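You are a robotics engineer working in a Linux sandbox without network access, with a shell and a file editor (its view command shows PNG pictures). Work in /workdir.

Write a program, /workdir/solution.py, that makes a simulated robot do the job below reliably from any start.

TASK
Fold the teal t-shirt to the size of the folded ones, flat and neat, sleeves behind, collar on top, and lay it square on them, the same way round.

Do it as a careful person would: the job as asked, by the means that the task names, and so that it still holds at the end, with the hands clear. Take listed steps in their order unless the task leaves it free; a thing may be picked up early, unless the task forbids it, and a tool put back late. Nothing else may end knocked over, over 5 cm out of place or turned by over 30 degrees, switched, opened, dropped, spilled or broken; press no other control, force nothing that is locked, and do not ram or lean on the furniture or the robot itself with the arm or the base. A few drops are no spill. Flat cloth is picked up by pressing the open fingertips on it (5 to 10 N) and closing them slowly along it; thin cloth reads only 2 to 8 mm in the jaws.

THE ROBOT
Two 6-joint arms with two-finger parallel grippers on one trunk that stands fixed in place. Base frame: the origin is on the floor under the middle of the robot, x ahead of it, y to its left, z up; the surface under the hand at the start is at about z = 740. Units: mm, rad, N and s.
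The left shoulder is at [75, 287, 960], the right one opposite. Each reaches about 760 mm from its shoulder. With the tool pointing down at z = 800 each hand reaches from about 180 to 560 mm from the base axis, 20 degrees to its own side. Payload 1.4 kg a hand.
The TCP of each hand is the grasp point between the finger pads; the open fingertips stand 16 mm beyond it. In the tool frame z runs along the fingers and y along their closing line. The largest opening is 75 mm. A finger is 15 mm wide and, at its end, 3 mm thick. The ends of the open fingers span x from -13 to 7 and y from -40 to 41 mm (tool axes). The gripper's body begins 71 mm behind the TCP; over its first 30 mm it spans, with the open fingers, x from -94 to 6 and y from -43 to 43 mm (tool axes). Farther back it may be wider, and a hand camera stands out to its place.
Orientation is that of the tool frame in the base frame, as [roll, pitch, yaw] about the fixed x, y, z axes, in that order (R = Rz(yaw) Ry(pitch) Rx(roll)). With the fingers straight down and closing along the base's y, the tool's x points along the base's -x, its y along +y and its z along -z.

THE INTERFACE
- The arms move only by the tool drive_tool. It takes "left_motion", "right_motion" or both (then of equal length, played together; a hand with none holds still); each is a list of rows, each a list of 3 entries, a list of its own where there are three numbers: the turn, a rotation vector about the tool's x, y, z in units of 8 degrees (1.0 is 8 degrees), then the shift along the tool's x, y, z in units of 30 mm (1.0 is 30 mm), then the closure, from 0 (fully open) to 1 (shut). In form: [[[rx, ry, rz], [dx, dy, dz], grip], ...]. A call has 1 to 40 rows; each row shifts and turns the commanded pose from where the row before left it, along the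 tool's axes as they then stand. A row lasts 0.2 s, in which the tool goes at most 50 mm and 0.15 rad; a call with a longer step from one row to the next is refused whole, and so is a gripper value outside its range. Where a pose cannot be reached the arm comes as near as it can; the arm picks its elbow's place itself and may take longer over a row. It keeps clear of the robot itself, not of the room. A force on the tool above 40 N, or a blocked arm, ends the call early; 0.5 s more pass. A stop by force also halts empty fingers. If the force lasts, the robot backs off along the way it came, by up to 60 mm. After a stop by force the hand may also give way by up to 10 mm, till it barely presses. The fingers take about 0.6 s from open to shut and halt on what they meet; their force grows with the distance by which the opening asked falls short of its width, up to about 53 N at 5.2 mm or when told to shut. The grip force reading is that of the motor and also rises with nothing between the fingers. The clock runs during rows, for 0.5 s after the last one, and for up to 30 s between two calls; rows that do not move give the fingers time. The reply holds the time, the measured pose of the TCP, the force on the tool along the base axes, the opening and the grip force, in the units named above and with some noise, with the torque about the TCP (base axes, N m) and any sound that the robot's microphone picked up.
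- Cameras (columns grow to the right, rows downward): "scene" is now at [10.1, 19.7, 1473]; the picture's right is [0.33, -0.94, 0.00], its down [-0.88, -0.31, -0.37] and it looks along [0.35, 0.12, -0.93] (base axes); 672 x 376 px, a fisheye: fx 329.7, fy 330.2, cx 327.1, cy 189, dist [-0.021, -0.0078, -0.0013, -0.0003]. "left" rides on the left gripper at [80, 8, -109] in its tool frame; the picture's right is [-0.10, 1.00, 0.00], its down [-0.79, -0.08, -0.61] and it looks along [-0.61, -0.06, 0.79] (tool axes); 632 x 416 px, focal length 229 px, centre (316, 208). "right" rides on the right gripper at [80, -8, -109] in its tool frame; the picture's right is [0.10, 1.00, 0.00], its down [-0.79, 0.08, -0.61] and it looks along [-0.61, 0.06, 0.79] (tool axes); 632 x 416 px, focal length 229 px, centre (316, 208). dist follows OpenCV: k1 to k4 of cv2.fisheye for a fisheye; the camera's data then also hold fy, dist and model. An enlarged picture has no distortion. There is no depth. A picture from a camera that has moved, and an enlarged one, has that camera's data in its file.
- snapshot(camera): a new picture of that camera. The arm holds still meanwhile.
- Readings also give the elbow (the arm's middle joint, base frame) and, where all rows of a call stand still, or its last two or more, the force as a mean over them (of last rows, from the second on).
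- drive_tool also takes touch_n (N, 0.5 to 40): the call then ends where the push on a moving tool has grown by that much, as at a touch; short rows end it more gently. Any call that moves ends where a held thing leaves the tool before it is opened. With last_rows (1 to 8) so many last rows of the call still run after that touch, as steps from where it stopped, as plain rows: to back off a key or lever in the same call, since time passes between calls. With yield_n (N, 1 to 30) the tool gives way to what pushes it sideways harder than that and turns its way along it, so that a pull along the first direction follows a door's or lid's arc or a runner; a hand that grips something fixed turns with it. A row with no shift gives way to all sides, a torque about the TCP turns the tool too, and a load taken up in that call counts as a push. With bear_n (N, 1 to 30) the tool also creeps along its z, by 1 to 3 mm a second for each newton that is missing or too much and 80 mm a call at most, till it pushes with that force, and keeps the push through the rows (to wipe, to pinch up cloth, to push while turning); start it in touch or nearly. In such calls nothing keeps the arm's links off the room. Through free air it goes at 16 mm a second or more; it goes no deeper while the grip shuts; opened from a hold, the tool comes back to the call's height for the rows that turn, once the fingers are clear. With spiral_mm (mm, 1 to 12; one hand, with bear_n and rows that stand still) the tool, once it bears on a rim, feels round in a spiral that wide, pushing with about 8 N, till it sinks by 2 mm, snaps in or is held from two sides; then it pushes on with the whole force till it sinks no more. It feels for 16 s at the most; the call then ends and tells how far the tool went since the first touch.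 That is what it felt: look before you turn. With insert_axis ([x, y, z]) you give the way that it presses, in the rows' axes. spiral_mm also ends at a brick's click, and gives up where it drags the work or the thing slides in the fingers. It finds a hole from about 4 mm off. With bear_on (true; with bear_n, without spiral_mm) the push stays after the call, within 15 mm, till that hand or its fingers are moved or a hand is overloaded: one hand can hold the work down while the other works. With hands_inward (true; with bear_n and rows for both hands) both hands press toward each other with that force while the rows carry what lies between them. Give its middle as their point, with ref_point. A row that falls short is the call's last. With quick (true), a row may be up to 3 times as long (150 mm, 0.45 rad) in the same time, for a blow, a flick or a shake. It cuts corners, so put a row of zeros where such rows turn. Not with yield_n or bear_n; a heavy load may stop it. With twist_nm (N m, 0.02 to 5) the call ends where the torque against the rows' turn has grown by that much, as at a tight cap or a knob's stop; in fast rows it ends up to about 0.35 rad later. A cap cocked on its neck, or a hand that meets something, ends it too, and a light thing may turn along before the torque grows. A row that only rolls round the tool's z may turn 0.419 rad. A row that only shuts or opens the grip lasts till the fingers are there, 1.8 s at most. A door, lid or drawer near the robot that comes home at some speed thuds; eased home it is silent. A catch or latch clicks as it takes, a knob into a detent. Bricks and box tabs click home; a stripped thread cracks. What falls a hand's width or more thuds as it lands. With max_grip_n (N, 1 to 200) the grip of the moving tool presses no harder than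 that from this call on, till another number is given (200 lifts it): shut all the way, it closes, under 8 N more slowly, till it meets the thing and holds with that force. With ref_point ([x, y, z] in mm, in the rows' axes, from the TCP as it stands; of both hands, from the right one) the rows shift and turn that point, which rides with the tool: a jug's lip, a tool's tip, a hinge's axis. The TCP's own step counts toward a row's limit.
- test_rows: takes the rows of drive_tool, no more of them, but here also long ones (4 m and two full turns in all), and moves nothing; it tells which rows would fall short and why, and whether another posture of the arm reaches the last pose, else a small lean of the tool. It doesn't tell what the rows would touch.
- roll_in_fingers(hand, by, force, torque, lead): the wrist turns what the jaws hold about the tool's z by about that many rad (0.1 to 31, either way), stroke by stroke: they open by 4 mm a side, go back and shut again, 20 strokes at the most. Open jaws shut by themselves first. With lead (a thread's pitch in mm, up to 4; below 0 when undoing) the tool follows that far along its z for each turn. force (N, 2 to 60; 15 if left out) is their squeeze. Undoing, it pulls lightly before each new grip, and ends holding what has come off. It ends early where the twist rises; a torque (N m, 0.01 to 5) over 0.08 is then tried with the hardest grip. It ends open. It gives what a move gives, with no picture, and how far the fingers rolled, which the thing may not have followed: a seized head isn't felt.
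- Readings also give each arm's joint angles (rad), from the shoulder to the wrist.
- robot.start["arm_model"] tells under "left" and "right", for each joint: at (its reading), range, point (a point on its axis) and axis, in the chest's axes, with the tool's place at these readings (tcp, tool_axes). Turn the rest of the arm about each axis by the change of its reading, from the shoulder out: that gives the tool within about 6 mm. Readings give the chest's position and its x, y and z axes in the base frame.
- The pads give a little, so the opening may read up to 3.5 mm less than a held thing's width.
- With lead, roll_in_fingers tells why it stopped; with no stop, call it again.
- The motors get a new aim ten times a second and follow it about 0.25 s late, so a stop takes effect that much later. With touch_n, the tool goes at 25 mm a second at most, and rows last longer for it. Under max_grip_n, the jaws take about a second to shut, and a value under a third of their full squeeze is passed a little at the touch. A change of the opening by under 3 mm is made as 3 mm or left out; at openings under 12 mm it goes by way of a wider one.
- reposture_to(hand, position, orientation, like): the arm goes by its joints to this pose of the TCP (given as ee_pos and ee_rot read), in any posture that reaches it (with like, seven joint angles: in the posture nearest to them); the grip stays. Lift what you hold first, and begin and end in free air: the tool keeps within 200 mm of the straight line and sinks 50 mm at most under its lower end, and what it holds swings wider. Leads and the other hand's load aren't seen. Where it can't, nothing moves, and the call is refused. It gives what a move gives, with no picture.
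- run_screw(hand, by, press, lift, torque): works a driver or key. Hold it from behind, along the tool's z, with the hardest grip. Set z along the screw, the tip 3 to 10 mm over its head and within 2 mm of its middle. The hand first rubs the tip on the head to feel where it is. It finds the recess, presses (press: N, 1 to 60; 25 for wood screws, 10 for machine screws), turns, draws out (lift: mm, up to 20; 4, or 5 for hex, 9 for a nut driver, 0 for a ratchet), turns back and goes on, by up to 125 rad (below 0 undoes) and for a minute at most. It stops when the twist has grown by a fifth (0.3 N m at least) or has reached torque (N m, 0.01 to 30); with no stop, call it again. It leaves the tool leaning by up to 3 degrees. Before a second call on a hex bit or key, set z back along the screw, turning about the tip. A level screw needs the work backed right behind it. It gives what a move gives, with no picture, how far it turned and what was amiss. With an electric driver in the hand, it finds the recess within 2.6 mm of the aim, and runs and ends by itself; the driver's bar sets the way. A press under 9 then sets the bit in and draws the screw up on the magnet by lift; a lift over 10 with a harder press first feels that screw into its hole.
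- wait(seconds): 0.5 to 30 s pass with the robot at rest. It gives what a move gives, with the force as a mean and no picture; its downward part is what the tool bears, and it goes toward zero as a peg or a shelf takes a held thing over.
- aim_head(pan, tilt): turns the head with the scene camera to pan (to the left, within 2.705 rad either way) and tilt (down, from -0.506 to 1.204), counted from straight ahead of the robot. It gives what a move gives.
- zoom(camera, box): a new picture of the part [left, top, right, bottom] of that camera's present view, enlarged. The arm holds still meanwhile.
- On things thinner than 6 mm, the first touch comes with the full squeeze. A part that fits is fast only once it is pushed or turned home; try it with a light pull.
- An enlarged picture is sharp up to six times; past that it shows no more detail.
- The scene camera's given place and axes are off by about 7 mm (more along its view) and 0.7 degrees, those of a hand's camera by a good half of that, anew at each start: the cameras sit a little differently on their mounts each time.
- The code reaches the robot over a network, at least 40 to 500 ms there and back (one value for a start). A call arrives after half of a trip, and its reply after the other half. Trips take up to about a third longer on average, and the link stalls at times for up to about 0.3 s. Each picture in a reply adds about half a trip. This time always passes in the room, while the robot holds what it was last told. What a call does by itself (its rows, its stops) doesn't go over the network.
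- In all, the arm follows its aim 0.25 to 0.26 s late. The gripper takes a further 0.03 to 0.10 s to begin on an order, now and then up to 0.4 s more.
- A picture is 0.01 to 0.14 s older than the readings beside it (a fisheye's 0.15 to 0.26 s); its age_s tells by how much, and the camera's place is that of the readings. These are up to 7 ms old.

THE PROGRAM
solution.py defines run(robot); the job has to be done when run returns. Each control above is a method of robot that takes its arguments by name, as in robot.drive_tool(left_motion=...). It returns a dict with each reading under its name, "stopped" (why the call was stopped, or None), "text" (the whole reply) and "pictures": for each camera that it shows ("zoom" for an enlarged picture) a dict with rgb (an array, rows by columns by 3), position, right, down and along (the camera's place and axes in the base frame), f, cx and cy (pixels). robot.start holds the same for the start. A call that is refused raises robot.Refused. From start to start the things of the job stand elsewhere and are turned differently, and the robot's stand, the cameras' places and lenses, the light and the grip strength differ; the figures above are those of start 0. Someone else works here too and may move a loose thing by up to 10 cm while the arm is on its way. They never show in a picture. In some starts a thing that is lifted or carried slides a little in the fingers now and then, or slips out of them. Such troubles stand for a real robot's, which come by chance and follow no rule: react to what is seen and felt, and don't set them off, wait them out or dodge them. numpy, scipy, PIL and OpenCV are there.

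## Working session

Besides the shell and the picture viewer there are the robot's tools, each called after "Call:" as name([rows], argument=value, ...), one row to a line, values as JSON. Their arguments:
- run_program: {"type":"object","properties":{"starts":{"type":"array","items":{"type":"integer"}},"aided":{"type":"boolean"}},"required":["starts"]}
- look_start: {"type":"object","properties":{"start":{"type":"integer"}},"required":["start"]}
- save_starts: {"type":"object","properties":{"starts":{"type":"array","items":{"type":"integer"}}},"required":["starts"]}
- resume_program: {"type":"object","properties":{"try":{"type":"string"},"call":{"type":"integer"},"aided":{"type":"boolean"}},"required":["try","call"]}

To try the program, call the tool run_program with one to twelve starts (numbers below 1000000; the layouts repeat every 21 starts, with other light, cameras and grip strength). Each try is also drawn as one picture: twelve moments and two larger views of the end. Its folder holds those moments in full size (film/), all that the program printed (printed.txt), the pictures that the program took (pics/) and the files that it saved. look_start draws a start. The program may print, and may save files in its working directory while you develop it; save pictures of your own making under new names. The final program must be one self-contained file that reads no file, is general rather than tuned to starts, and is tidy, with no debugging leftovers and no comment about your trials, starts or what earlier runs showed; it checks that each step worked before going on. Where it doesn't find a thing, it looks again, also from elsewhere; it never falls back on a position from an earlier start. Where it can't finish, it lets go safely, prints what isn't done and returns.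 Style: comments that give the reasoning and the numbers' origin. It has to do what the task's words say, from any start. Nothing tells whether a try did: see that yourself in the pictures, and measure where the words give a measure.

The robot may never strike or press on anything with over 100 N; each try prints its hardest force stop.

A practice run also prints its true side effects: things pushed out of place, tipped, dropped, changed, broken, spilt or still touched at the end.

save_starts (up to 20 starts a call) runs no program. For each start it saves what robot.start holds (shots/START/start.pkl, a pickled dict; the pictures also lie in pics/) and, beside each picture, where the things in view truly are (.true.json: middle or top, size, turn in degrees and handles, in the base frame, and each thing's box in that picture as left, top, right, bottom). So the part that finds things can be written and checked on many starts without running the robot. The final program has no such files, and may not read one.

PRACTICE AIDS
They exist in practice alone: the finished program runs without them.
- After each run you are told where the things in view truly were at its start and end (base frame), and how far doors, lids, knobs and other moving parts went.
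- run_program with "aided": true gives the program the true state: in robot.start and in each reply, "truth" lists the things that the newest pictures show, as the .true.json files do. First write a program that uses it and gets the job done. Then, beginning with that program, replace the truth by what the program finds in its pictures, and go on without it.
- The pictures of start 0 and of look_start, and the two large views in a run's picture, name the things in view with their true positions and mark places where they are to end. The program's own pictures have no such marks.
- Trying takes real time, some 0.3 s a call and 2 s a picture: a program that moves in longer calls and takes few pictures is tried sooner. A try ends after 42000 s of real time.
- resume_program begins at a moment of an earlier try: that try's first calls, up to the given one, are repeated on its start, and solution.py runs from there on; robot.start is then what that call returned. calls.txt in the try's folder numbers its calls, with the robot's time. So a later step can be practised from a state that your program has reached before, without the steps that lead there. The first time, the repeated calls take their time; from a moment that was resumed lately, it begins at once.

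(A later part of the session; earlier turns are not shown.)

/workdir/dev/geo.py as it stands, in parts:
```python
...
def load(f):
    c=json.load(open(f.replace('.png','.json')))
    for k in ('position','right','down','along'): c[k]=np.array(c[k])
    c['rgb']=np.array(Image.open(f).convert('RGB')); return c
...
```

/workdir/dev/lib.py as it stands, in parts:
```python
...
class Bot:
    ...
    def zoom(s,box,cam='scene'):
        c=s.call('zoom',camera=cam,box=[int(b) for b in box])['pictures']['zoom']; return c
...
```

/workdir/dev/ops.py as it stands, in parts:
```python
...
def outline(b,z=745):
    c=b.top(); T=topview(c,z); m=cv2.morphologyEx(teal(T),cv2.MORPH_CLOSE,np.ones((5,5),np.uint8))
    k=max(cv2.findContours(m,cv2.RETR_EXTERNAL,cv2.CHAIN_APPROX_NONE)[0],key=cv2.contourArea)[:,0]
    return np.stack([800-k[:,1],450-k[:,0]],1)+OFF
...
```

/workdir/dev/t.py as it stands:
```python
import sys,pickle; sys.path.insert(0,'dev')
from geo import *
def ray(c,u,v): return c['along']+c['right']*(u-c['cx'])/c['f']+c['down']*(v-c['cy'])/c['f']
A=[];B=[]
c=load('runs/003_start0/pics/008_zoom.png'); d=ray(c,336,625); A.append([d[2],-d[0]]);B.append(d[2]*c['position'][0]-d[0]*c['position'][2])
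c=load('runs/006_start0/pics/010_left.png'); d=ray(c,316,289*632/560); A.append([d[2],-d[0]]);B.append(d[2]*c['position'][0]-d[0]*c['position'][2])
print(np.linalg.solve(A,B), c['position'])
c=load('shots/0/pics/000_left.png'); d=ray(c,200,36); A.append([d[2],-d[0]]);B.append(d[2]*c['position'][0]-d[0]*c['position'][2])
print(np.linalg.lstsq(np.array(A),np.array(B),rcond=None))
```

```bash
cd /workdir; cat dev/ops.py; cat dev/al.py; cat dev/e9.py; cat dev/mk.sh dev/sheet.py dev/crop.py
```

```text
ZT=741.
def G(w): return 1-w/75
def pinch(b,spots,width=30,force=5,z=ZT,keep=None):
    "spots: h->(xy,yaw,pitch,roll); keep: h->world dir of the finger that stays"
    b.go('over',v=45,w=.14,**{h:tp(h,(*s[0],z+50),*s[1:],g=G(width)) for h,s in spots.items()})
    b.go('near',hold=1,**{h:(b.cmd[h][0]-[0,0,38],) for h in spots})
    for h in spots: b.touch(h)
    tr={}
    for h in spots:
        P,R=b.cmd[h]; d=np.zeros(3)
        if keep and h in keep: d=R[:,1]*np.sign(R[:,1]@keep[h])*(width-4)/2
        tr[h]=[(P,R,G(width))]*2+[(P+d*t,R,G(width*(1-t))) for t in np.linspace(0,1,7)[1:]]+[(P+d,R,1)]*2
    b.play('pinch',bear_n=force,rebase=True,**tr)
def smooth_fit(h,Ts,yaws,pitches,rolls):
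    p=np.array([fit(h,T,y,p,r) for T,y,p,r in zip(Ts,yaws,pitches,rolls)],float)
    return p
def path(b,h,Ts,yaws,pitches,rolls,g=1):
    n=len(Ts); yaws,pitches,rolls=[np.broadcast_to(a,n) for a in (yaws,pitches,rolls)]
    p=smooth_fit(h,Ts,yaws,pitches,rolls); R0=b.cmd[h][1]; out=[]
    for T,y,q,r in zip(Ts,yaws,p,rolls):
        R=ori(y,q,r); a=ang(R0,R)
        if a>.14: R=slerp(R0,R,.14/a)
        out.append((tcp(T,R),R,g)); R0=R
    return out
def release(b,hs,width=30,up=60,away=None):
    b.go('open',hold=3,**{h:(None,None,G(width)) for h in hs})
    b.go('up',v=15,**{h:(b.cmd[h][0]+[0,0,up]+(away[h] if away else 0),) for h in hs})
def side_fold(b,O,a,sg):
    "sg=-1: right side"
    U=np.array([np.cos(np.radians(a)),np.sin(np.radians(a)),0]); V=np.array([-U[1],U[0],0])
    W=lambda u,v:np.array([*O,0])+u*U+v*V
    hs,hh=('right','left') if sg<0 else ('left','right')
    pts={hs:(322,sg*232),hh:(14,sg*160)}
    yaw={hs:a,hh:a}
    pinch(b,{h:(W(*pts[h])[:2],yaw[h],0,0) for h in H},keep={h:-sg*V for h in H})
    b.snap('left'); b.snap('right')
    tr={}; t=np.linspace(0,1,25)[1:]
    for h in H:
        T0=b.tip(h); r=abs((T0-W(0,0))@V)-92
        Ts=[T0-sg*V*r*(1-np.cos(np.pi*k))+[0,0,.8*r*np.sin(np.pi*k)+14*k] for k in t]
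        tr[h]=path(b,h,Ts,yaw[h],0,-sg*25*np.clip(2*t-1,0,1)*-1)
    b.play('fold',**{h:tr[h][:12] for h in H}); b.top()
    b.play('fold',**{h:tr[h][12:] for h in H}); b.top()
    release(b,H)
PARK={'left':((280,400,900),ori(0)),'right':((280,-560,900),ori(-20))}
def frame(O,a):
    U=np.array([np.cos(np.radians(a)),np.sin(np.radians(a)),0]); V=np.array([-U[1],U[0],0])
    return (lambda u,v:np.array([*O[:2],0])+u*U+v*V),U,V
def truth_frame(b):
    t=[t for t in b.last['truth'] if 'teal' in t['name']][0]; return np.array(t['own_corners']),np.array(t['neck'])
def flap(b,h,W,U,V,a,uv,sg,vf=92,pitch=0,du=0,endroll=20,hgt=.8,zend=14,width=30,pics=True):
    pinch(b,{h:(W(*uv)[:2],a,pitch,0)},keep={h:-sg*V},width=width)
    if pics: b.snap(h)
    T0=b.tip(h); r=abs((T0-W(0,0))@V)-vf+6; t=np.linspace(0,1,int(8+r/10))[1:]
    Ts=[T0-sg*V*r*(1-np.cos(np.pi*k))+[0,0,hgt*r*np.sin(np.pi*k)+zend*k]+du*U*k for k in t]
    b.play('fold',**{h:path(b,h,Ts,a,pitch,sg*endroll*np.clip(2*t-1,0,1))})
    if pics: b.snap(h)
    release(b,[h],away={h:-sg*V*15})
    b.go('park',v=45,w=.14,**{h:PARK[h]}); b.top(); b.truth()
OFF=np.array([-4,9.])
def teal(rgb):
    f=rgb.astype(np.float32); return ((f[...,1]+f[...,2])/2>1.25*f[...,0]+4).astype(np.uint8)
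def outline(b,z=745):
    c=b.top(); T=topview(c,z); m=cv2.morphologyEx(teal(T),cv2.MORPH_CLOSE,np.ones((5,5),np.uint8))
    k=max(cv2.findContours(m,cv2.RETR_EXTERNAL,cv2.CHAIN_APPROX_NONE)[0],key=cv2.contourArea)[:,0]
    return np.stack([800-k[:,1],450-k[:,0]],1)+OFF
def box(p,a0=0):
    (cx,cy),(w,h),a=cv2.minAreaRect(p.astype(np.float32)); a=(a-a0+45)%90-45+a0
    W,U,V=frame((cx,cy),a); u=(p-[cx,cy])@U[:2]; v=(p-[cx,cy])@V[:2]
    prof=[(int(v[abs(u-x)<4].min()),int(v[abs(u-x)<4].max())) for x in np.linspace(u.min()+15,u.max()-25,5)]
    print(f'  box c {cx:.0f},{cy:.0f} a {a:.1f} L {np.ptp(u):.0f} W {np.ptp(v):.0f}',prof)
    return np.array([cx,cy]),a,np.ptp(u),np.ptp(v)
def land(b,poses,force=4):
    "poses h->(T,R): come down over T and bear"
    b.go('over',v=45,w=.14,**{h:(tcp(np.array(T)+[0,0,50],R),R,g) for h,(T,R,g) in poses.items()})
    b.go('near',v=20,hold=1,**{h:(b.cmd[h][0]-[0,0,44],) for h in poses})
    b.bear('bear',force,rows=5,hands=list(poses))
def pinch(b,spots,width=30,force=5,z=ZT,keep=None):
    ps={}
    for h,s in spots.items():
        T=(*s[0],z); ps[h]=(T,ori(s[1],fit(h,(*s[0],z+50),*s[1:]),s[3]),G(width))
    land(b,ps,force); tr={}
    for h in spots:
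        P,R=b.cmd[h]; d=np.zeros(3)
        if keep and h in keep: d=R[:,1]*np.sign(R[:,1]@keep[h])*(width-4)/2
        tr[h]=[(P+d*t,R,G(width*(1-t))) for t in np.linspace(0,1,7)[1:]]+[(P+d,R,1)]*2
    b.play('pinch',bear_n=force,rebase=True,**tr)
def slide(b,h,xy,d,yaw=0,turn=0,force=3,z=ZT+8,width=75,pitch=0):
    p=max(fit(h,(*xy,z+50),yaw,pitch),fit(h,(*(np.array(xy)+d),z+50),yaw+turn,pitch))
    land(b,{h:((*xy,z),ori(yaw,p),G(width))},force)
    T=b.tip(h); n=int(max(np.hypot(*d)/12,abs(turn)/6))+1
    b.play('slide',bear_n=force,rebase=True,**{h:[(tcp(T+np.array([*d,0])*t,ori(yaw+turn*t,p)),ori(yaw+turn*t,p),G(width)) for t in np.linspace(0,1,n+1)[1:]]})
    b.go('up',v=20,**{h:(b.cmd[h][0]+[0,0,50],)})
def sleeve(b,h,W,U,V,a,sg,vend=55,du=30,hgt=.8):
    pinch(b,{h:(W(338,sg*246)[:2],a,0,0)},keep={h:-sg*V})
    T0=b.tip(h); r=(abs((T0-W(0,0))@V)+vend)/2; t=np.linspace(0,1,24)[1:]
    Ts=[T0-sg*V*r*(1-np.cos(np.pi*k))+[0,0,hgt*r*np.sin(np.pi*k)+16*k]+du*U*min(1,2*k) for k in t]
    b.play('fold',**{h:path(b,h,Ts,a-sg*30*t,0,0)})
    release(b,[h],up=50)
    b.go('park',v=45,w=.14,**{h:PARK[h]})
EZ=np.array([0,0,1.])
def pinch(b,spots,width=30,force=5,z=ZT,keep=None,wy=3):
    ps={}
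    for h,s in spots.items():
        T=np.array([*s[0][:2],z]); R,x=solve(h,T,*s[1:],flat=True,wy=wy,also=[T+50*EZ]); ps[h]=(T,R,G(width)); print('  grasp',h,T,ypr(R))
    land(b,ps,force); tr={}
    for h in spots:
        P,R=b.cmd[h]; d=np.zeros(3)
        if keep and h in keep: d=R[:,1]*np.sign(R[:,1]@keep[h])*(width-4)/2
        tr[h]=[(P+d*t,R,G(width*(1-t))) for t in np.linspace(0,1,7)[1:]]+[(P+d,R,1)]*2
    b.play('pinch',bear_n=force,rebase=True,**tr)
def rise(b,hs,dz=50,d=None):
    track(b,'up',g=None,**{h:[(b.tip(h)+EZ*dz*t+(d[h]*t if d else 0),*ypr(b.cmd[h][1])) for t in (.25,.5,.75,1)] for h in hs})
def side2(b,O,a,sg,O2,a2,vf=92,pics=True):
    W,U,V=frame(O,a); hs,hh=('right','left') if sg<0 else ('left','right')
    pinch(b,{hs:(W(338,sg*246),a,0,0),hh:(W(42,sg*160),a,0,0)},keep={h:-sg*V for h in H})
    uv={h:np.array([(b.tip(h)-W(0,0))@U,(b.tip(h)-W(0,0))@V]) for h in H}; z0={h:b.tip(h)[2] for h in H}
    y0={h:ypr(b.cmd[h][1]) for h in H}
    n=int(max(np.linalg.norm(np.array(O2)-O)/10,abs(a2-a)/2,4)); tr={h:[] for h in H}
    want={hs:np.array([a2,0,0]),hh:np.array([a2,-10,sg*25])}
    for t in np.linspace(0,1,n+1)[1:]:
        W,U,V=frame(np.array(O)+(np.array(O2)-O)*t,a+(a2-a)*t)
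        for h in H: tr[h].append((W(*uv[h])+EZ*(z0[h]+min(12,4*n*t)),*(y0[h]+(want[h]-y0[h])*t)))
    track(b,'drag',**tr)
    tr={h:[] for h in H}
    for k in np.linspace(0,1,24)[1:]:
        for h in H:
            r=abs(uv[h][1])+12-vf
            tr[h].append((W(uv[h][0],uv[h][1]-sg*(r-10)*(1-np.cos(np.pi*k)))+EZ*(z0[h]+12+6*k+(r-20)*.9*np.sin(np.pi*k)),*want[h]))
    track(b,'fold',**tr)
    if pics: b.snap(hs); b.snap(hh)
    track(b,'open',**{h:[(b.tip(h)-sg*V*12*t,*ypr(b.cmd[h][1]),G(30)) for t in (0,.3,.6,1)] for h in H})
    rise(b,H,50,{h:-sg*V*10 for h in H})
    b.go('back',v=45,w=.14,**{hh:(b.cmd[hh][0]+[0,-sg*120,40],)})
    b.park()
import sys,pickle,glob; sys.path.insert(0,'dev')
from geo import *
from scipy.optimize import least_squares
from scipy import ndimage as ndi
HALF=np.array([(0,0),(0,166.5),(266,168),(253,205),(336,256),(346,255),(402,167),(440,74),(455,53),(442,28),(438,0)],float)
POLY=np.vstack([HALF,HALF[-2:0:-1]*[1,-1]])
def teal(rgb):
    f=cv2.GaussianBlur(rgb,(3,3),0).astype(np.float32); return ((f[...,1]+f[...,2])/2>1.25*f[...,0]+4).astype(np.uint8)
def sdf(poly):
    m=np.zeros((1000,1400),np.uint8); cv2.fillPoly(m,[np.round((poly[:,::-1]+[700,0])*16).astype(np.int32)],1,shift=4)
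    D=cv2.distanceTransform(1-m,cv2.DIST_L2,5)-cv2.distanceTransform(m,cv2.DIST_L2,5)
    return lambda p:ndi.map_coordinates(D,[p[:,0],p[:,1]+700],order=1,mode='nearest')
def edge(c):
    m=cv2.morphologyEx(teal(c['rgb']),cv2.MORPH_OPEN,np.ones((3,3),np.uint8)); g=c['rgb'].astype(float).mean(-1)
    lit=(c['rgb'][...,0]>1.6*np.median(c['rgb'][...,0][m>0])+15)&(m==0)
    ks=[k[:,0] for k in cv2.findContours(m,cv2.RETR_EXTERNAL,cv2.CHAIN_APPROX_NONE)[0] if cv2.contourArea(k)>200]
    p=np.vstack(ks); near=cv2.dilate(lit.astype(np.uint8),np.ones((5,5),np.uint8))
    dark=cv2.dilate(cv2.erode(((~lit)&(m==0)).astype(np.uint8),np.ones((4,4),np.uint8)),np.ones((11,11),np.uint8))
    p=p[(near[p[:,1],p[:,0]]>0)&(dark[p[:,1],p[:,0]]==0)&(p.min(1)>2)&(p[:,0]<629)&(p[:,1]<413)]
    return p[::3]
def align(c,h,D,z=743):
    p=edge(c); rays=c['along']+np.outer((p[:,0]-c['cx'])/c['f'],c['right'])+np.outer((p[:,1]-c['cy'])/c['f'],c['down'])
    s=1 if h=='left' else -1
    M=np.array([[-.1*s,1,0],[-.79,-.08*s,-.61],[-.61,-.06*s,.79]]); R=np.linalg.solve(M,np.array([c['right'],c['down'],c['along']])).T
    T=c['position']+R@np.array([-83,-8*s,125])
    def hit(x):
        Q=Rot.from_rotvec(x[:3]).as_matrix(); o=T+Q@(c['position']-T)+x[3:]; r=rays@Q.T; t=(z-o[2])/np.minimum(r[:,2],-.05); return o+r*t[:,None],t*np.linalg.norm(r,axis=1),r
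    _,rng,r=hit(np.zeros(6)); sig=.7+rng/228/np.maximum(-r[:,2]/np.linalg.norm(r,axis=1),.1)
    x=np.zeros(6)
    for sc in (10,3,1):
        x=least_squares(lambda x:np.concatenate([D(hit(x)[0])/sig,x/np.array([.07,.07,.07,10,10,6])]),x,loss='soft_l1' if sc>1 else 'cauchy',f_scale=sc,x_scale=[.01]*3+[1]*3,diff_step=None,jac='3-point').x
    e=D(hit(x)[0])/sig
    return T,R,x,np.median(abs(e)),len(p)
def truthpoly(t):
    c=np.array(t['own_corners'])[:,:2]; O=(c[0]+c[1])/2; U=np.array(t['neck'][:2])-O; U/=np.linalg.norm(U)
    return O+POLY@np.array([U,[-U[1],U[0]]])
if __name__=='__main__':
    for i in range(20):
        d=pickle.load(open(f'shots/{i}/start.pkl','rb'))
        t=[t for t in json.load(open(f'shots/{i}/pics/000_scene.true.json'))['things'] if 'teal' in t['name']][0]; D=sdf(truthpoly(t)); o=f'{i}'
        for h in H:
            T,R,x,e,n=align(d['pictures'][h],h,D); o+=f' | {h[0]} {T.round()} rot {np.degrees(x[:3])} d {x[3:]} e{e:.1f}'
        print(o)
        if i==0: D0=D
    for f,h in [('004_start0/pics/009_right','right'),('004_start0/pics/004_left','left'),('008_start0/pics/009_right','right')]+[(f[5:-4],'right') for f in sorted(glob.glob('runs/011*/pics/0[01]*_right.png'))[1:3]]:
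        T,R,x,e,n=align(load('runs/'+f+'.png'),h,D0); print(f,T,ypr(R),'rot',np.degrees(x[:3]),x[3:],round(e,1),n)
def run(robot):
    b=Bot(robot); t0=time.time()
    b.call('aim_head',pan=0.0,tilt=1.1); b.snap(); b.park()
    show=b.show; b.show=lambda *a:None
    h='right'
    for (u,v,pitch,roll,width,force,rows) in [(100,-100,0,4,30,8,8),(200,-100,0,-4,30,8,8),(300,-100,0,8,30,8,8),(100,0,0,0,18,8,6),(200,0,-18,0,30,8,8),(300,0,30,0,30,8,8),(60,-160,0,6,30,8,8),(200,-160,0,12,30,8,8),(100,80,0,0,30,4,6)]:
        c,n=truth_frame(b); d=c[1]-c[0]; a=np.degrees(np.arctan2(-d[0],d[1])); W,U,V=frame((c[0]+c[1])/2,a)
        T=W(u,v)+EZ*ZT; R,x=solve(h,T,a,pitch,roll,flat=True,wy=3,also=[T+50*EZ])
        b.go('over',v=45,w=.14,**{h:(tcp(T+35*EZ,R),R,G(width))})
        b.go('near',v=20,**{h:(b.cmd[h][0]-[0,0,27],)})
        b.bear('bear',force,rows=5,hands=[h]); b.snap(h)
        P,R=b.cmd[h]
        b.play('pinch',bear_n=force,rebase=True,**{h:[(P,R,G(width*(1-t))) for t in np.linspace(0,1,rows+1)[1:]]+[(P,R,1)]*2}); z=b.tip(h)[2]
        b.go('lift',v=10,**{h:(b.cmd[h][0]+[0,0,25],)}); show(str((u,v,pitch,roll,width,force,rows))+f' z{z:.0f} {ypr(R)}',[h]); b.snap(h)
        b.go('open',hold=2,**{h:(None,None,G(30))})
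        b.go('up',**{h:(b.cmd[h][0]+[0,0,20],)})
    print('real',time.time()-t0)
#!/bin/bash
cd /workdir; cat dev/lib.py "$@" > solution.py
import sys,glob,os
from PIL import Image, ImageDraw
def sheet(files,out,w=500,cols=4):
    ims=[Image.open(f).convert('RGB') for f in files]
    ims=[i.resize((w,int(i.height*w/i.width)),Image.LANCZOS) for i in ims]
    rows=[ims[i:i+cols] for i in range(0,len(ims),cols)]
    W=Image.new('RGB',(w*min(cols,len(ims)),sum(max(i.height for i in r) for r in rows))); y=0;k=0
    D=ImageDraw.Draw(W)
    for r in rows:
        for j,i in enumerate(r):
            W.paste(i,(j*w,y)); D.text((j*w+3,y+3),'/'.join(files[k].split('/')[1::2]),fill=(255,255,0)); k+=1
        y+=max(i.height for i in r)
    W.save(out)
if __name__=='__main__':
    run=sys.argv[1]
    if run=='last': run=sorted(glob.glob('runs/*'))[-1]
    else: run=glob.glob(f'runs/{run}*')[0]
    lo=int(sys.argv[2]) if len(sys.argv)>2 else 1
    hi=int(sys.argv[3]) if len(sys.argv)>3 else 9999
    w=int(sys.argv[4]) if len(sys.argv)>4 else 480
    cols=int(sys.argv[5]) if len(sys.argv)>5 else 4
    fs=[f for f in sorted(glob.glob(run+'/pics/*.png')) if lo<=int(os.path.basename(f).split('_')[0])<=hi]
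    sheet(fs,'pics/sheet.png',w,cols); print(run,len(fs))
import sys,glob,os
from PIL import Image
run=sorted(glob.glob('runs/*'))[-1] if sys.argv[1]=='last' else glob.glob(f'runs/{sys.argv[1]}*')[0]
cols=int(sys.argv[2])
fs=[f for f in sorted(glob.glob(run+'/pics/*.png')) if ('left' in f or 'right' in f) and '/000_' not in f]
W=Image.new('RGB',(cols*280,((len(fs)-1)//cols+1)*220))
for i,f in enumerate(fs): W.paste(Image.open(f).crop((206,90,426,265)).resize((276,218),Image.LANCZOS),(i%cols*280,i//cols*220))
W.save('pics/sheet.png')
```

View /workdir/start0/pics/000_scene.png

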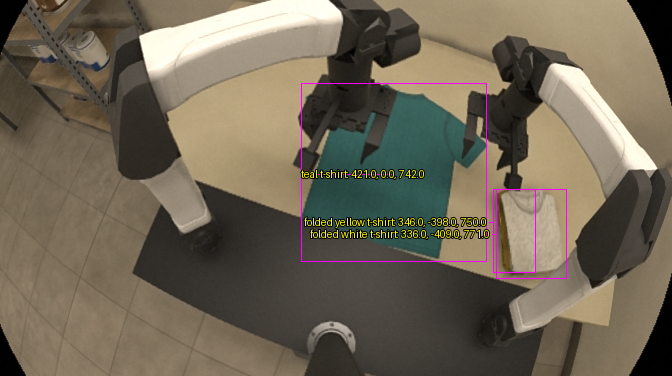

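```bash
cd /workdir; python3 - <<'E'
import json
for i in range(20):
    T=json.load(open(f'shots/{i}/pics/000_scene.true.json'))['things']
    print(i)
    for t in T:
        if i==0: print(t)
        elif 'teal' in t['name']: print('   ',t['own_corners'],t['neck'])
        elif 'white' in t['name']: print('   ',{k:v for k,v in t.items() if k not in ('box',)})
E
ls runs/010*; ls runs/008*/pics
```

```text
0
{'name': 'teal t-shirt', 'centre': [421.0, 0.0, 742.0], 'corners': [[181.0, 154.0, 742.0], [199.0, -178.0, 742.0], [549.0, -246.0, 743.0], [523.0, 258.0, 743.0]], 'top_z': 748.0, 'own_corners': [[199.0, -178.0, 742.0], [181.0, 154.0, 742.0], [523.0, 258.0, 743.0], [549.0, -246.0, 743.0]], 'lies_open': 1.0, 'neck': [624.0, 11.0, 742.0], 'box': [301, 83, 486, 261]}
{'name': 'folded white t-shirt', 'centre': [336.0, -409.0, 771.0], 'size': [189.0, 229.0, 21.0], 'yaw': -73.0, 'tilt': 0, 'foot_top_z': [761.0, 782.0], 'box': [496, 189, 566, 278]}
{'name': 'folded yellow t-shirt', 'centre': [346.0, -398.0, 750.0], 'size': [189.0, 229.0, 21.0], 'yaw': -75.0, 'tilt': 0, 'foot_top_z': [738.0, 762.0], 'box': [493, 189, 535, 272]}
1
    [[199.0, -128.0, 742.0], [181.0, 205.0, 742.0], [523.0, 309.0, 743.0], [549.0, -196.0, 743.0]] [624.0, 61.0, 742.0]
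    {'name': 'folded white t-shirt', 'centre': [289.0, -291.0, 771.0], 'size': [189.0, 229.0, 21.0], 'yaw': -93.0, 'tilt': 0, 'foot_top_z': [761.0, 782.0]}
2
    [[199.0, -178.0, 742.0], [181.0, 154.0, 742.0], [523.0, 258.0, 743.0], [549.0, -246.0, 743.0]] [624.0, 11.0, 742.0]
    {'name': 'folded white t-shirt', 'centre': [340.0, -376.0, 771.0], 'size': [189.0, 229.0, 21.0], 'yaw': -108.0, 'tilt': 0, 'foot_top_z': [761.0, 782.0]}
3
    [[225.0, -189.0, 742.0], [208.0, 144.0, 742.0], [550.0, 247.0, 743.0], [576.0, -257.0, 743.0]] [651.0, 0.0, 742.0]
    {'name': 'folded white t-shirt', 'centre': [410.0, -454.0, 771.0], 'size': [189.0, 229.0, 21.0], 'yaw': -76.0, 'tilt': 0, 'foot_top_z': [761.0, 782.0]}
4
    [[291.0, -75.0, 742.0], [252.0, 256.0, 742.0], [586.0, 382.0, 743.0], [644.0, -119.0, 743.0]] [702.0, 142.0, 742.0]
    {'name': 'folded white t-shirt', 'centre': [415.0, -307.0, 771.0], 'size': [189.0, 229.0, 21.0], 'yaw': -93.0, 'tilt': 0, 'foot_top_z': [761.0, 782.0]}
5
    [[199.0, -228.0, 742.0], [181.0, 104.0, 742.0], [523.0, 208.0, 743.0], [549.0, -296.0, 743.0]] [624.0, -39.0, 742.0]
    {'name': 'folded white t-shirt', 'centre': [306.0, -453.0, 771.0], 'size': [189.0, 229.0, 21.0], 'yaw': -75.0, 'tilt': 0, 'foot_top_z': [761.0, 782.0]}
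6
    [[199.0, -178.0, 742.0], [181.0, 154.0, 742.0], [523.0, 258.0, 743.0], [549.0, -246.0, 743.0]] [624.0, 11.0, 742.0]
    {'name': 'folded white t-shirt', 'centre': [353.0, -408.0, 771.0], 'size': [189.0, 229.0, 21.0], 'yaw': -105.0, 'tilt': 0, 'foot_top_z': [761.0, 782.0]}
7
    [[305.0, -46.0, 742.0], [287.0, 287.0, 742.0], [628.0, 391.0, 743.0], [655.0, -113.0, 743.0]] [730.0, 143.0, 742.0]
    {'name': 'folded white t-shirt', 'centre': [458.0, -290.0, 771.0], 'size': [189.0, 229.0, 21.0], 'yaw': -103.0, 'tilt': 0, 'foot_top_z': [761.0, 782.0]}
8
    [[299.0, -128.0, 742.0], [281.0, 205.0, 742.0], [623.0, 309.0, 743.0], [649.0, -195.0, 743.0]] [724.0, 61.0, 742.0]
    {'name': 'folded white t-shirt', 'centre': [478.0, -333.0, 771.0], 'size': [189.0, 229.0, 21.0], 'yaw': -72.0, 'tilt': 0, 'foot_top_z': [761.0, 782.0]}
9
    [[299.0, -128.0, 742.0], [281.0, 205.0, 742.0], [623.0, 309.0, 743.0], [649.0, -195.0, 743.0]] [724.0, 61.0, 742.0]
    {'name': 'folded white t-shirt', 'centre': [481.0, -329.0, 771.0], 'size': [189.0, 229.0, 21.0], 'yaw': -103.0, 'tilt': 0, 'foot_top_z': [761.0, 782.0]}
10
    [[300.0, -71.0, 742.0], [253.0, 258.0, 742.0], [584.0, 392.0, 743.0], [655.0, -108.0, 743.0]] [707.0, 155.0, 742.0]
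    {'name': 'folded white t-shirt', 'centre': [467.0, -352.0, 771.0], 'size': [189.0, 229.0, 21.0], 'yaw': -88.0, 'tilt': 0, 'foot_top_z': [761.0, 782.0]}
11
    [[217.0, -115.0, 742.0], [222.0, 218.0, 742.0], [569.0, 299.0, 743.0], [562.0, -206.0, 743.0]] [654.0, 45.0, 742.0]
    {'name': 'folded white t-shirt', 'centre': [337.0, -369.0, 771.0], 'size': [189.0, 229.0, 21.0], 'yaw': -98.0, 'tilt': 0, 'foot_top_z': [761.0, 782.0]}
12
    [[199.0, -128.0, 742.0], [181.0, 205.0, 742.0], [523.0, 309.0, 743.0], [549.0, -196.0, 743.0]] [624.0, 61.0, 742.0]
    {'name': 'folded white t-shirt', 'centre': [409.0, -367.0, 771.0], 'size': [189.0, 229.0, 21.0], 'yaw': -81.0, 'tilt': 0, 'foot_top_z': [761.0, 782.0]}
13
    [[199.0, -78.0, 742.0], [181.0, 255.0, 742.0], [523.0, 359.0, 743.0], [549.0, -146.0, 743.0]] [624.0, 111.0, 742.0]
    {'name': 'folded white t-shirt', 'centre': [276.0, -231.0, 771.0], 'size': [189.0, 229.0, 21.0], 'yaw': -88.0, 'tilt': 0, 'foot_top_z': [761.0, 782.0]}
14
    [[183.0, -117.0, 742.0], [178.0, 216.0, 742.0], [523.0, 307.0, 743.0], [530.0, -198.0, 743.0]] [615.0, 56.0, 742.0]
    {'name': 'folded white t-shirt', 'centre': [304.0, -371.0, 771.0], 'size': [189.0, 229.0, 21.0], 'yaw': -102.0, 'tilt': 0, 'foot_top_z': [761.0, 782.0]}
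15
    [[241.0, -227.0, 742.0], [227.0, 105.0, 742.0], [568.0, 206.0, 743.0], [591.0, -298.0, 743.0]] [668.0, -42.0, 742.0]
    {'name': 'folded white t-shirt', 'centre': [362.0, -482.0, 771.0], 'size': [189.0, 229.0, 21.0], 'yaw': -77.0, 'tilt': 0, 'foot_top_z': [761.0, 782.0]}
16
    [[249.0, -178.0, 742.0], [231.0, 154.0, 742.0], [573.0, 258.0, 743.0], [599.0, -246.0, 743.0]] [674.0, 11.0, 742.0]
    {'name': 'folded white t-shirt', 'centre': [381.0, -400.0, 771.0], 'size': [189.0, 229.0, 21.0], 'yaw': -85.0, 'tilt': 0, 'foot_top_z': [761.0, 782.0]}
17
    [[249.0, -78.0, 742.0], [231.0, 255.0, 742.0], [573.0, 359.0, 743.0], [599.0, -146.0, 743.0]] [674.0, 111.0, 742.0]
    {'name': 'folded white t-shirt', 'centre': [372.0, -275.0, 771.0], 'size': [189.0, 229.0, 21.0], 'yaw': -99.0, 'tilt': 0, 'foot_top_z': [761.0, 782.0]}
18
    [[199.0, -178.0, 742.0], [181.0, 155.0, 742.0], [523.0, 259.0, 743.0], [549.0, -246.0, 743.0]] [624.0, 11.0, 742.0]
    {'name': 'folded white t-shirt', 'centre': [287.0, -370.0, 771.0], 'size': [189.0, 229.0, 21.0], 'yaw': -94.0, 'tilt': 0, 'foot_top_z': [761.0, 782.0]}
19
    [[199.0, -235.0, 742.0], [172.0, 97.0, 742.0], [510.0, 210.0, 743.0], [551.0, -293.0, 743.0]] [618.0, -34.0, 742.0]
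    {'name': 'folded white t-shirt', 'centre': [324.0, -491.0, 771.0], 'size': [189.0, 229.0, 21.0], 'yaw': -79.0, 'tilt': 0, 'foot_top_z': [761.0, 782.0]}
calls.txt
film
film.png
pics
printed.txt
solution.py
000_left.json
000_left.png
000_right.json
000_right.png
000_scene.json
000_scene.png
002_scene.json
002_scene.png
009_right.json
009_right.png
012_right.json
012_right.png
017_zoom.json
017_zoom.png
023_right.json
023_right.png
026_right.json
026_right.png
031_zoom.json
031_zoom.png
037_left.json
037_left.png
040_left.json
040_left.png
045_zoom.json
045_zoom.png
```

```bash
cd /workdir; mkdir -p dev/old; mv dev/e?.py dev/t.py dev/old/; cp dev/lib.py dev/ops.py dev/old/
cat > dev/base.py <<'E'
import time
import cv2
import numpy as np
from scipy import ndimage
from scipy.optimize import least_squares, minimize
from scipy.spatial.transform import Rotation

np.set_printoptions(precision=1, suppress=True, linewidth=170)
HANDS = ('left', 'right')
SIDE = {'left': 1, 'right': -1}
UP = np.array([0., 0., 1.])
TABLE = 740.
CLOTH = 744.
TIP = 16.


def attitude(yaw, pitch=0., roll=0.):
    return Rotation.from_euler('ZYX', [yaw, -pitch, roll], degrees=True).as_matrix() @ np.diag([-1., 1., -1.])


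def angles(R):
    yaw, pitch, roll = Rotation.from_matrix(R @ np.diag([-1., 1., -1.])).as_euler('ZYX', degrees=True)
    return np.array([yaw, -pitch, roll])


def rotvec(R):
    return Rotation.from_matrix(R).as_rotvec()


def rotmat(v):
    return Rotation.from_rotvec(v).as_matrix()


class Frame:
    def __init__(self, origin, angle):
        self.origin, self.angle = np.array([origin[0], origin[1], 0.]), angle
        c, s = np.cos(np.radians(angle)), np.sin(np.radians(angle))
        self.u, self.v = np.array([c, s, 0.]), np.array([-s, c, 0.])

    def at(self, u, v, z=0.):
        return self.origin + u * self.u + v * self.v + z * UP

    def local(self, p):
        d = np.asarray(p)[..., :2] - self.origin[:2]
        return np.stack([d @ self.u[:2], d @ self.v[:2]], -1)


BASE = {'left': np.array([60., 300., 960.]), 'right': np.array([60., -300., 960.])}
UPPER, FORE = 264., 252.2
BODY = np.array([(x, y, z) for x in (6, -94) for y in (-43, 43) for z in (-71, -101, -130)]
                + [(x, y, z) for x in (65, 95) for y in (-22, 22) for z in (-95, -125)], float)
PLATE_X, PLATE_Z = 167., 852.


def margins(hand, tip, R, floor):
    x, z = R[:, 0], R[:, 2]
    tcp = tip - TIP * z
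    wrist = tcp - 166.3 * z - 44 * x - BASE[hand]
    out = np.array([wrist[0], wrist[1], 0.]) / np.hypot(wrist[0], wrist[1])
    dip = np.arctan2(z @ out, z[2]) % (2 * np.pi)
    r, h = wrist @ out - 74 * np.sin(dip) - 20, wrist[2] - 74 * np.cos(dip)
    span = np.hypot(r, h)
    elbow = np.arccos(np.clip((span ** 2 - UPPER ** 2 - FORE ** 2) / (2 * UPPER * FORE), -1, .995))
    shoulder = np.arctan2(r, h) - np.arctan2(FORE * np.sin(elbow), UPPER + FORE * np.cos(elbow))
    bend = dip - shoulder - elbow - np.arctan2(60, 245)
    x0 = np.cos(dip) * out - np.sin(dip) * UP
    roll = np.arctan2(np.cross(x0, x) @ z, x0 @ x)
    body = tcp + BODY @ R.T
    dx, dz = body[:, 0] - PLATE_X, body[:, 2] - PLATE_Z
    plate = np.where((dx > 0) & (dz > 0), np.hypot(dx, dz), np.maximum(dx, dz))
    return np.concatenate([[(UPPER + FORE - span - 12) / 200, 1.466 - abs(bend), 1.98 - abs(roll)],
                           (plate - 24) / 200, (body[:, 2] - floor) / 200])


def feasible(hand, tips, want, weights=(1, 1, 1), floor=750., guess=None):
    want, weights = np.radians(want), np.array(weights, float)

    def room(d):
        R = attitude(*np.degrees(want + d))
        return np.concatenate([margins(hand, t, R, floor) for t in tips])

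    d = np.zeros(3)
    if room(d).min() < 0:
        d = minimize(lambda d: (weights * d * d).sum() / weights.max(), d if guess is None else np.radians(guess) - want, method='SLSQP',
                     constraints={'type': 'ineq', 'fun': room}, bounds=[(-1.5, 1.5)] * 3,
                     options={'maxiter': 80, 'ftol': 1e-8}).x
        if room(d).min() < -.01: print('  nosolve', hand, tips[0], np.degrees(d), room(d).argmin(), round(room(d).min(), 2))
    return np.degrees(want + d)


class Arms:
    def __init__(self, robot):
        self.robot, self.state = robot, robot.start
        self.aim = {h: self.reading(h) for h in HANDS}
        self.opening = {h: self.width(h) if self.state[h + '_finger_force'] < 8 else 0. for h in HANDS}
        self.bias = {h: (np.zeros(3), np.eye(3)) for h in HANDS}
        self.goal = dict(self.aim)
        self.n = 0; self.verbose = False

    def call(self, name, **args):
        reply = getattr(self.robot, name)(**args); self.n += 1
        if 'left_ee_pos' in reply:
            self.state = reply
        return reply

    def width(self, h):
        return self.state[h + '_gripper_width']

    def reading(self, h):
        R = Rotation.from_euler('xyz', self.state[h + '_ee_rot']).as_matrix()
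        return np.array(self.state[h + '_ee_pos']) + TIP * R[:, 2], R

    def actual(self, h):
        (tip, R), (shift, turn) = self.reading(h), self.bias[h]
        return tip + shift, turn @ R

    def planned(self, h):
        (tip, R), (shift, turn) = self.aim[h], self.bias[h]
        return tip + shift, turn @ R

    def show(self, tag, hs=HANDS):
        f = lambda v: ','.join(f'{x:.0f}' for x in v)
        o = f"[{self.n} t={self.state['clock']:.0f}] {tag}"
        for h in hs:
            T, R = self.actual(h); P, S = self.planned(h)
            o += f" | {h[0]} {f(T)} a{f(angles(R))} e{f(T-P)} r{f(np.degrees(rotvec(R@S.T)))} F{f(self.state[h+'_contact_force'])} w{self.width(h)}"
        print(o)

    def drive(self, paths, step=45., turn_step=.13, tag='', **options):
        """paths: hand -> [(tip, R, opening)]"""
        count = max(map(len, paths.values()))
        last = {h: self.aim[h] for h in paths}
        rows, poses = {h: [] for h in paths}, {h: [] for h in paths}
        for k in range(count):
            nxt = {}
            for h, path in paths.items():
                tip, R, opening = path[min(k, len(path) - 1)]
                shift, turn = self.bias[h]
                nxt[h] = (tip - shift, turn.T @ R, self.opening[h] if opening is None else opening)
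            parts = 1 + int(max(max(np.linalg.norm(nxt[h][0] - last[h][0]) / step,
                                    np.linalg.norm(rotvec(last[h][1].T @ nxt[h][1])) / turn_step) for h in paths))
            for h in paths:
                (T0, R0), (T1, R1, opening) = last[h], nxt[h]
                spin = rotvec(R0.T @ R1) / parts
                for j in range(1, parts + 1):
                    T, R = T0 + (T1 - T0) * j / parts, R0 @ rotmat(spin * j)
                    Tp, Rp = last[h]
                    shift = Rp.T @ (T - TIP * R[:, 2] - Tp + TIP * Rp[:, 2])
                    rows[h].append([(spin / np.radians(8)).tolist(), (shift / 30).tolist(), float(np.clip(1 - opening / 75, 0, 1))])
                    poses[h].append((T, R, opening))
                    last[h] = (T, R)
        total = len(next(iter(rows.values())))
        for i in range(0, total, 40):
            reply = self.call('drive_tool', **{h + '_motion': rows[h][i:i + 40] for h in paths}, **options)
            short = bool(reply['stopped']) or 'out of reach' in reply['text']
            for h in paths:
                T, R, self.opening[h] = poses[h][min(i + 40, total) - 1]
                self.aim[h] = (T, R)
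            std = ('clock', 'left_', 'right_', 'chest', 'head pan', 'left joints allow', 'right joints allow')
            ex = [l[:220] for l in reply['text'].split('\n') if not l.startswith(std)]
            if self.verbose or ex: self.show(tag, list(paths))
            for e in ex: print('    !', e)
            if short or 'bear_n' in options:
                for h in paths:
                    self.aim[h] = self.reading(h)
            if short:
                return False
        return True

    def settle(self, goals, tolerance=2.5, tries=2, axes=(1, 1, 1)):
        for _ in range(tries):
            paths = {}
            for h, (tip, R) in goals.items():
                (T, S), (Tp, Sp) = self.actual(h), self.planned(h)
                miss, skew = (tip - T) * axes, rotvec(R @ S.T)
                if np.linalg.norm(miss) > tolerance or np.linalg.norm(skew) > .02:
                    paths[h] = [(Tp + miss, rotmat(skew) @ Sp, None)]
            if not paths:
                return
            self.drive(paths, tag='settle')

    def follow(self, ways, weights=(1, 1, 1), floor=750., **options):
        """ways: hand -> [(tip, (yaw, pitch, roll), opening)]"""
        paths = {}
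        for h, way in ways.items():
            paths[h], guess = [], None
            for tip, want, opening in way:
                guess = feasible(h, [tip], want, weights, floor, guess)
                paths[h].append((tip, attitude(*guess), opening))
        return self.drive(paths, **options)

    def park(self, hands=HANDS):
        spot = {'left': (np.array([280., 400., 885.]), attitude(0), None), 'right': (np.array([280., -560., 885.]), attitude(-20), None)}
        return self.drive({h: [spot[h]] for h in hands}, tag='park')


def project(cam, points):
    d = np.asarray(points, float) - cam['position']
    x, y, z = d @ cam['right'], d @ cam['down'], d @ cam['along']
    if cam.get('model') == 'fisheye':
        r = np.hypot(x, y) + 1e-9
        t, k = np.arctan2(r, z), cam['dist']
        t = t * (1 + k[0] * t ** 2 + k[1] * t ** 4 + k[2] * t ** 6 + k[3] * t ** 8)
        return np.stack([cam['cx'] + cam['f'] * t * x / r, cam['cy'] + cam['fy'] * t * y / r], -1)
    return np.stack([cam['cx'] + cam['f'] * x / z, cam['cy'] + cam['f'] * y / z], -1)


MAP_X, MAP_Y = np.arange(100., 900.), np.arange(-750., 650.)


def top_view(cam, z):
    X, Y = np.meshgrid(MAP_X, MAP_Y, indexing='ij')
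    uv = project(cam, np.stack([X, Y, np.full_like(X, z)], -1)).astype(np.float32)
    return cv2.remap(cam['rgb'], uv[..., 0], uv[..., 1], cv2.INTER_LINEAR)


def teal(rgb):
    f = cv2.GaussianBlur(rgb, (3, 3), 0).astype(np.float32)
    return ((f[..., 1] + f[..., 2]) / 2 > 1.25 * f[..., 0] + 4).astype(np.uint8)


def square(n):
    return np.ones((n, n), np.uint8)


def borders(rgb):
    """Where teal meets something lit."""
    mask = cv2.morphologyEx(teal(rgb), cv2.MORPH_OPEN, square(3))
    if not mask.any():
        return mask, mask > 0
    lit = (rgb[..., 0] > 1.6 * np.median(rgb[..., 0][mask > 0]) + 15) & (mask == 0)
    dark = cv2.dilate(cv2.erode((~lit & (mask == 0)).astype(np.uint8), square(4)), square(11))
    return mask, (cv2.dilate(lit.astype(np.uint8), square(7)) > 0) & (dark == 0)


class Outline:
    def __init__(self, cam, z):
        self.z, self.view = z, top_view(cam, z)
        mask, clear = borders(self.view)
        mask = cv2.morphologyEx(mask, cv2.MORPH_CLOSE, square(5))
        rim = max(cv2.findContours(mask, cv2.RETR_EXTERNAL, cv2.CHAIN_APPROX_NONE)[0], key=cv2.contourArea)
        self.mask = cv2.drawContours(np.zeros_like(mask), [rim], 0, 1, -1)
        rim = rim[:, 0]
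        self.points = np.stack([MAP_X[rim[:, 1]], MAP_Y[rim[:, 0]]], 1)
        self.clear = clear[rim[:, 1], rim[:, 0]]
        self.field = ndimage.gaussian_filter(cv2.distanceTransform(1 - self.mask, cv2.DIST_L2, 5) - cv2.distanceTransform(self.mask, cv2.DIST_L2, 5), 1.5)

    def distance(self, p):
        return ndimage.map_coordinates(self.field, [p[..., 0] - MAP_X[0], p[..., 1] - MAP_Y[0]], order=1, mode='nearest')


def register(cam, tip, outline, prior):
    mask, clear = borders(cam['rgb'])
    rims = [k[:, 0] for k in cv2.findContours(mask, cv2.RETR_EXTERNAL, cv2.CHAIN_APPROX_NONE)[0] if cv2.contourArea(k) > 200]
    if not rims:
        return None
    p = np.vstack(rims)
    p = p[clear[p[:, 1], p[:, 0]] & (p.min(1) > 2) & (p[:, 0] < mask.shape[1] - 3) & (p[:, 1] < mask.shape[0] - 3)][::3]
    rays = cam['along'] + np.outer((p[:, 0] - cam['cx']) / cam['f'], cam['right']) + np.outer((p[:, 1] - cam['cy']) / cam['f'], cam['down'])
    rays /= np.linalg.norm(rays, axis=1)[:, None]

    def hits(x, rays):
        turn = rotmat(x[3:])
        eye, r = tip + turn @ (cam['position'] - tip) + x[:3], rays @ turn.T
        reach = (outline.z - eye[2]) / np.minimum(r[:, 2], -.05)
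        return eye + r * reach[:, None], reach, -r[:, 2]

    x = np.concatenate([prior[0], rotvec(prior[1])])
    ground, reach, steep = hits(x, rays)
    use = (ground[:, 0] > 205) & (steep > .15)
    rays, sigma = rays[use], (.7 + reach / cam['f'] / np.maximum(steep, .1))[use]
    if len(rays) < 30:
        return None
    spread = np.array([10, 10, 6, .07, .07, .07])
    for scale, loss in ((10, 'soft_l1'), (3, 'soft_l1'), (1, 'cauchy')):
        fit = least_squares(lambda x: np.concatenate([outline.distance(hits(x, rays)[0]) / sigma, x / spread * 2]), x,
                          loss=loss, f_scale=scale, x_scale=[1] * 3 + [.01] * 3, jac='3-point')
        x = fit.x
    miss = np.median(abs(outline.distance(hits(x, rays)[0]) / sigma))
    sd = np.sqrt(np.diag(np.linalg.inv(fit.jac.T @ fit.jac))) * 2
    print(f'   reg d{x[:3]} r{np.degrees(x[3:])} miss {miss:.2f} n{len(rays)} sd{sd[:3]}{np.degrees(sd[3:])}')
    return (x[:3], rotmat(x[3:])), miss
E
cat > dev/job.py <<'E'


class Job:
    def __init__(self, robot):
        self.arms = Arms(robot)
        self.scene = None

    def look(self, z=CLOTH):
        a = self.arms
        if self.scene is None:
            self.scene = a.call('snapshot', camera='scene')['pictures']['scene']
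            self.shirt = Outline(self.scene, z)
        p = self.shirt.points
        uv = project(self.scene, np.c_[p, np.full(len(p), z)])
        lo, hi = np.maximum(uv.min(0) - 40, 0), np.minimum(uv.max(0) + 40, [671, 375])
        cam = a.call('zoom', camera='scene', box=[int(k) for k in (*lo, *hi)])['pictures']['zoom']
        self.shirt = Outline(cam, z)
        return self.shirt

    def sight(self, h):
        a = self.arms
        cam = a.call('snapshot', camera=h)['pictures'][h]
        found = register(cam, a.reading(h)[0], self.shirt, a.bias[h])
        if found and found[1] < 1:
            a.bias[h] = found[0]
            return True
        return False

    def pinch(self, spots, width=40., force=8., rows=12, z=CLOTH, check=False, keep=None):
        "spots: hand -> (point, yaw)"
        a = self.arms
        goal = {}
        for h, (p, yaw) in spots.items():
            tip = np.array([p[0], p[1], z])
            goal[h] = (tip, attitude(*feasible(h, [tip, tip + 40 * UP], (yaw, 0, 0), (5, 1, 100))))
        a.drive({h: [(T + 45 * UP, R, width)] for h, (T, R) in goal.items()}, tag='over')
        for h in goal:
            self.sight(h)
        low = {h: (T + 12 * UP, R) for h, (T, R) in goal.items()}
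        a.drive({h: [(T, R, width)] for h, (T, R) in low.items()}, step=20, tag='near')
        a.settle(low, axes=(1, 1, 0))
        a.drive({h: [(*a.planned(h), width)] * 6 for h in goal}, bear_n=force, tag='bear')
        if check:
            for h in goal:
                old = a.bias[h]; self.sight(h); print('   landed', h, a.actual(h)[0] - goal[h][0], angles(a.actual(h)[1]), angles(goal[h][1])); a.bias[h] = old
        paths = {}
        for h in goal:
            T, R = a.planned(h); d = np.zeros(3) if keep is None else R[:, 1] * np.sign(R[:, 1] @ keep) * (width - 4) / 2
            paths[h] = [(T + d * t, R, width * (1 - t)) for t in np.linspace(0, 1, rows + 1)[1:]] + [(T + d, R, 0)] * 2
        a.drive(paths, bear_n=force, tag='pinch')
        a.show('PINCH', list(goal))
        return {h: a.width(h) > 1 for h in goal}

    def flat_frame(self):
        p = self.shirt.points[self.shirt.clear]
        centre = self.shirt.points.mean(0)
        def mirror(x):
            f = Frame((centre[0], x[0]), x[1]); uv = f.local(p)
            return self.shirt.distance(f.origin + uv[:, :1] * f.u - uv[:, 1:] * f.v)
        x = least_squares(mirror, [centre[1], 0.], loss='soft_l1', f_scale=2, jac='3-point').x
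        f = Frame((centre[0], x[0]), x[1]); uv = f.local(self.shirt.points)
        top = uv[:, 0].max()
        f = Frame(f.at(top - 452, 0), x[1]); uv = f.local(self.shirt.points)
        side = uv[(uv[:, 0] > 40) & (uv[:, 0] < 200), 1]
        print('  flat', f.origin, round(f.angle, 1), 'u', uv[:, 0].min().round(), 'half', np.median(abs(side)).round(1), 'tips', uv[uv[:, 1].argmax()], uv[uv[:, 1].argmin()])
        return f

    def profile(self, f):
        uv = f.local(self.shirt.points)
        print('  prof u', uv[:, 0].min().round(), uv[:, 0].max().round(), [(u, int(uv[abs(uv[:, 0] - u) < 4, 1].min()), int(uv[abs(uv[:, 0] - u) < 4, 1].max())) for u in (20, 100, 180, 260, 340, 400) if (abs(uv[:, 0] - u) < 4).any()])

    def fold_side(self, f, side, to, crease=92., width=40., inset=4., keep=True):
        a = self.arms
        own, other = ('left', 'right') if side > 0 else ('right', 'left')
        uv0 = {own: (332, 252 - inset - width / 2), other: (42, 166 - inset - width / 2)}
        held = self.pinch({h: (f.at(u, side * v), f.angle) for h, (u, v) in uv0.items()}, width, check=True, keep=-side * f.v if keep else None)
        uv = {h: f.local(a.actual(h)[0]) for h in HANDS}
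        y0 = {h: angles(a.planned(h)[1]) for h in HANDS}
        want = {own: np.array([to.angle, 0, 0]), other: np.array([to.angle, -10, side * 25])}
        n = int(max(np.linalg.norm(to.origin - f.origin) / 10, 4)); ways = {h: [] for h in HANDS}
        for t in np.linspace(0, 1, n + 1)[1:]:
            g = Frame(f.origin + (to.origin - f.origin) * t, f.angle + (to.angle - f.angle) * t)
            for h in HANDS: ways[h].append((g.at(*uv[h], CLOTH + min(18, 5 * n * t)), y0[h] + (want[h] - y0[h]) * t, 0))
        a.follow(ways, tag='drag'); a.show('drag')
        for h in HANDS: a.call('snapshot', camera=h)
        ways = {h: [] for h in HANDS}
        for k in np.linspace(0, 1, 24)[1:]:
            for h in HANDS:
                r = abs(uv[h][1]) - crease
                ways[h].append((to.at(uv[h][0], uv[h][1] - side * r * (1 - np.cos(np.pi * k)), CLOTH + 18 + .85 * r * np.sin(np.pi * k)), want[h], 0))
        a.follow(ways, tag='fold'); a.show('fold')
        for h in HANDS: a.call('snapshot', camera=h)
        a.drive({h: [(a.planned(h)[0] - side * to.v * 15 * t, a.planned(h)[1], 36) for t in (0, .3, .6, 1)] for h in HANDS}, tag='open')
        a.follow({h: [(a.planned(h)[0] + (50 * UP - side * 15 * to.v) * t, angles(a.planned(h)[1]), None) for t in (.25, .5, .75, 1)] for h in HANDS}, tag='up')
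        a.drive({other: [(a.planned(other)[0] + [20, -side * 120, 40], a.planned(other)[1], None)]}, tag='back')
        a.park()
E
cat > dev/x1.py <<'E'


def run(robot):
    t0 = time.time(); j = Job(robot); a = j.arms
    a.call('aim_head', pan=0., tilt=1.1); a.park(); j.look()
    f = j.flat_frame(); side = -1 if f.at(42, 0)[1] > 0 else 1
    to = Frame((np.clip(f.origin[0], 225, 270), side * 25), 0)
    j.fold_side(f, side, to); j.look(); j.profile(to)
    print('real', time.time() - t0)
E
cat > dev/mk.sh <<'E'
#!/bin/bash
cd /workdir; cat dev/base.py dev/job.py "$@" > solution.py; python3 -m py_compile solution.py
E
dev/mk.sh dev/x1.py; cat dev/geo.py | head -30
python3 - <<'E'
import sys; sys.path.insert(0,'dev')
from geo import load
import solution as S, glob, numpy as np
class R: pass
c=load('runs/010_start0/pics/002_scene.png'); print(c.keys())
c=load(sorted(glob.glob('runs/010_start0/pics/*zoom.png'))[0]); print(c['rgb'].shape)
o=S.Outline(c,744); print(len(o.points),o.clear.mean())
E
```

```text
import sys,json; sys.path.insert(0,'dev')
from lib import *
from PIL import Image
def load(f):
    c=json.load(open(f.replace('.png','.json')))
    for k in ('position','right','down','along'): c[k]=np.array(c[k])
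    c['rgb']=np.array(Image.open(f).convert('RGB')); return c
if __name__=='__main__':
    c=load('runs/003_start0/pics/008_zoom.png')
    T=topview(c,742)
    m=((T[...,1].astype(int)-T[...,0])>15).astype(np.uint8)
    cs,_=cv2.findContours(m,cv2.RETR_EXTERNAL,cv2.CHAIN_APPROX_NONE); k=max(cs,key=cv2.contourArea)
    p=cv2.approxPolyDP(k,2.0,True)[:,0]
    xy=np.stack([800-p[:,1],450-p[:,0]],1).astype(float); print(xy.tolist())
    a=np.arctan2(11+12,624-190); U=np.array([np.cos(a),np.sin(a)]); V=np.array([-U[1],U[0]])
    print(np.stack([(xy-[190,-12])@U,(xy-[190,-12])@V],1).round().tolist())
dict_keys(['position', 'right', 'down', 'along', 'f', 'cx', 'cy', 'fy', 'dist', 'model', 'age_s', 'rgb'])
(672, 672, 3)
1417 0.9428369795342273
```

```bash
cd /workdir; ls runs; tail -12 solution.py
```

```text
002_start1
003_start0
004_start0
005_start0
006_start0
007_start0
008_start0
009_start0
010_start0
011_start0
012_start0
        a.follow({h: [(a.planned(h)[0] + (50 * UP - side * 15 * to.v) * t, angles(a.planned(h)[1]), None) for t in (.25, .5, .75, 1)] for h in HANDS}, tag='up')
        a.drive({other: [(a.planned(other)[0] + [20, -side * 120, 40], a.planned(other)[1], None)]}, tag='back')
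        a.park()


def run(robot):
    t0 = time.time(); j = Job(robot); a = j.arms
    a.call('aim_head', pan=0., tilt=1.1); a.park(); j.look()
    f = j.flat_frame(); side = -1 if f.at(42, 0)[1] > 0 else 1
    to = Frame((np.clip(f.origin[0], 225, 270), side * 25), 0)
    j.fold_side(f, side, to); j.look(); j.profile(to)
    print('real', time.time() - t0)
```

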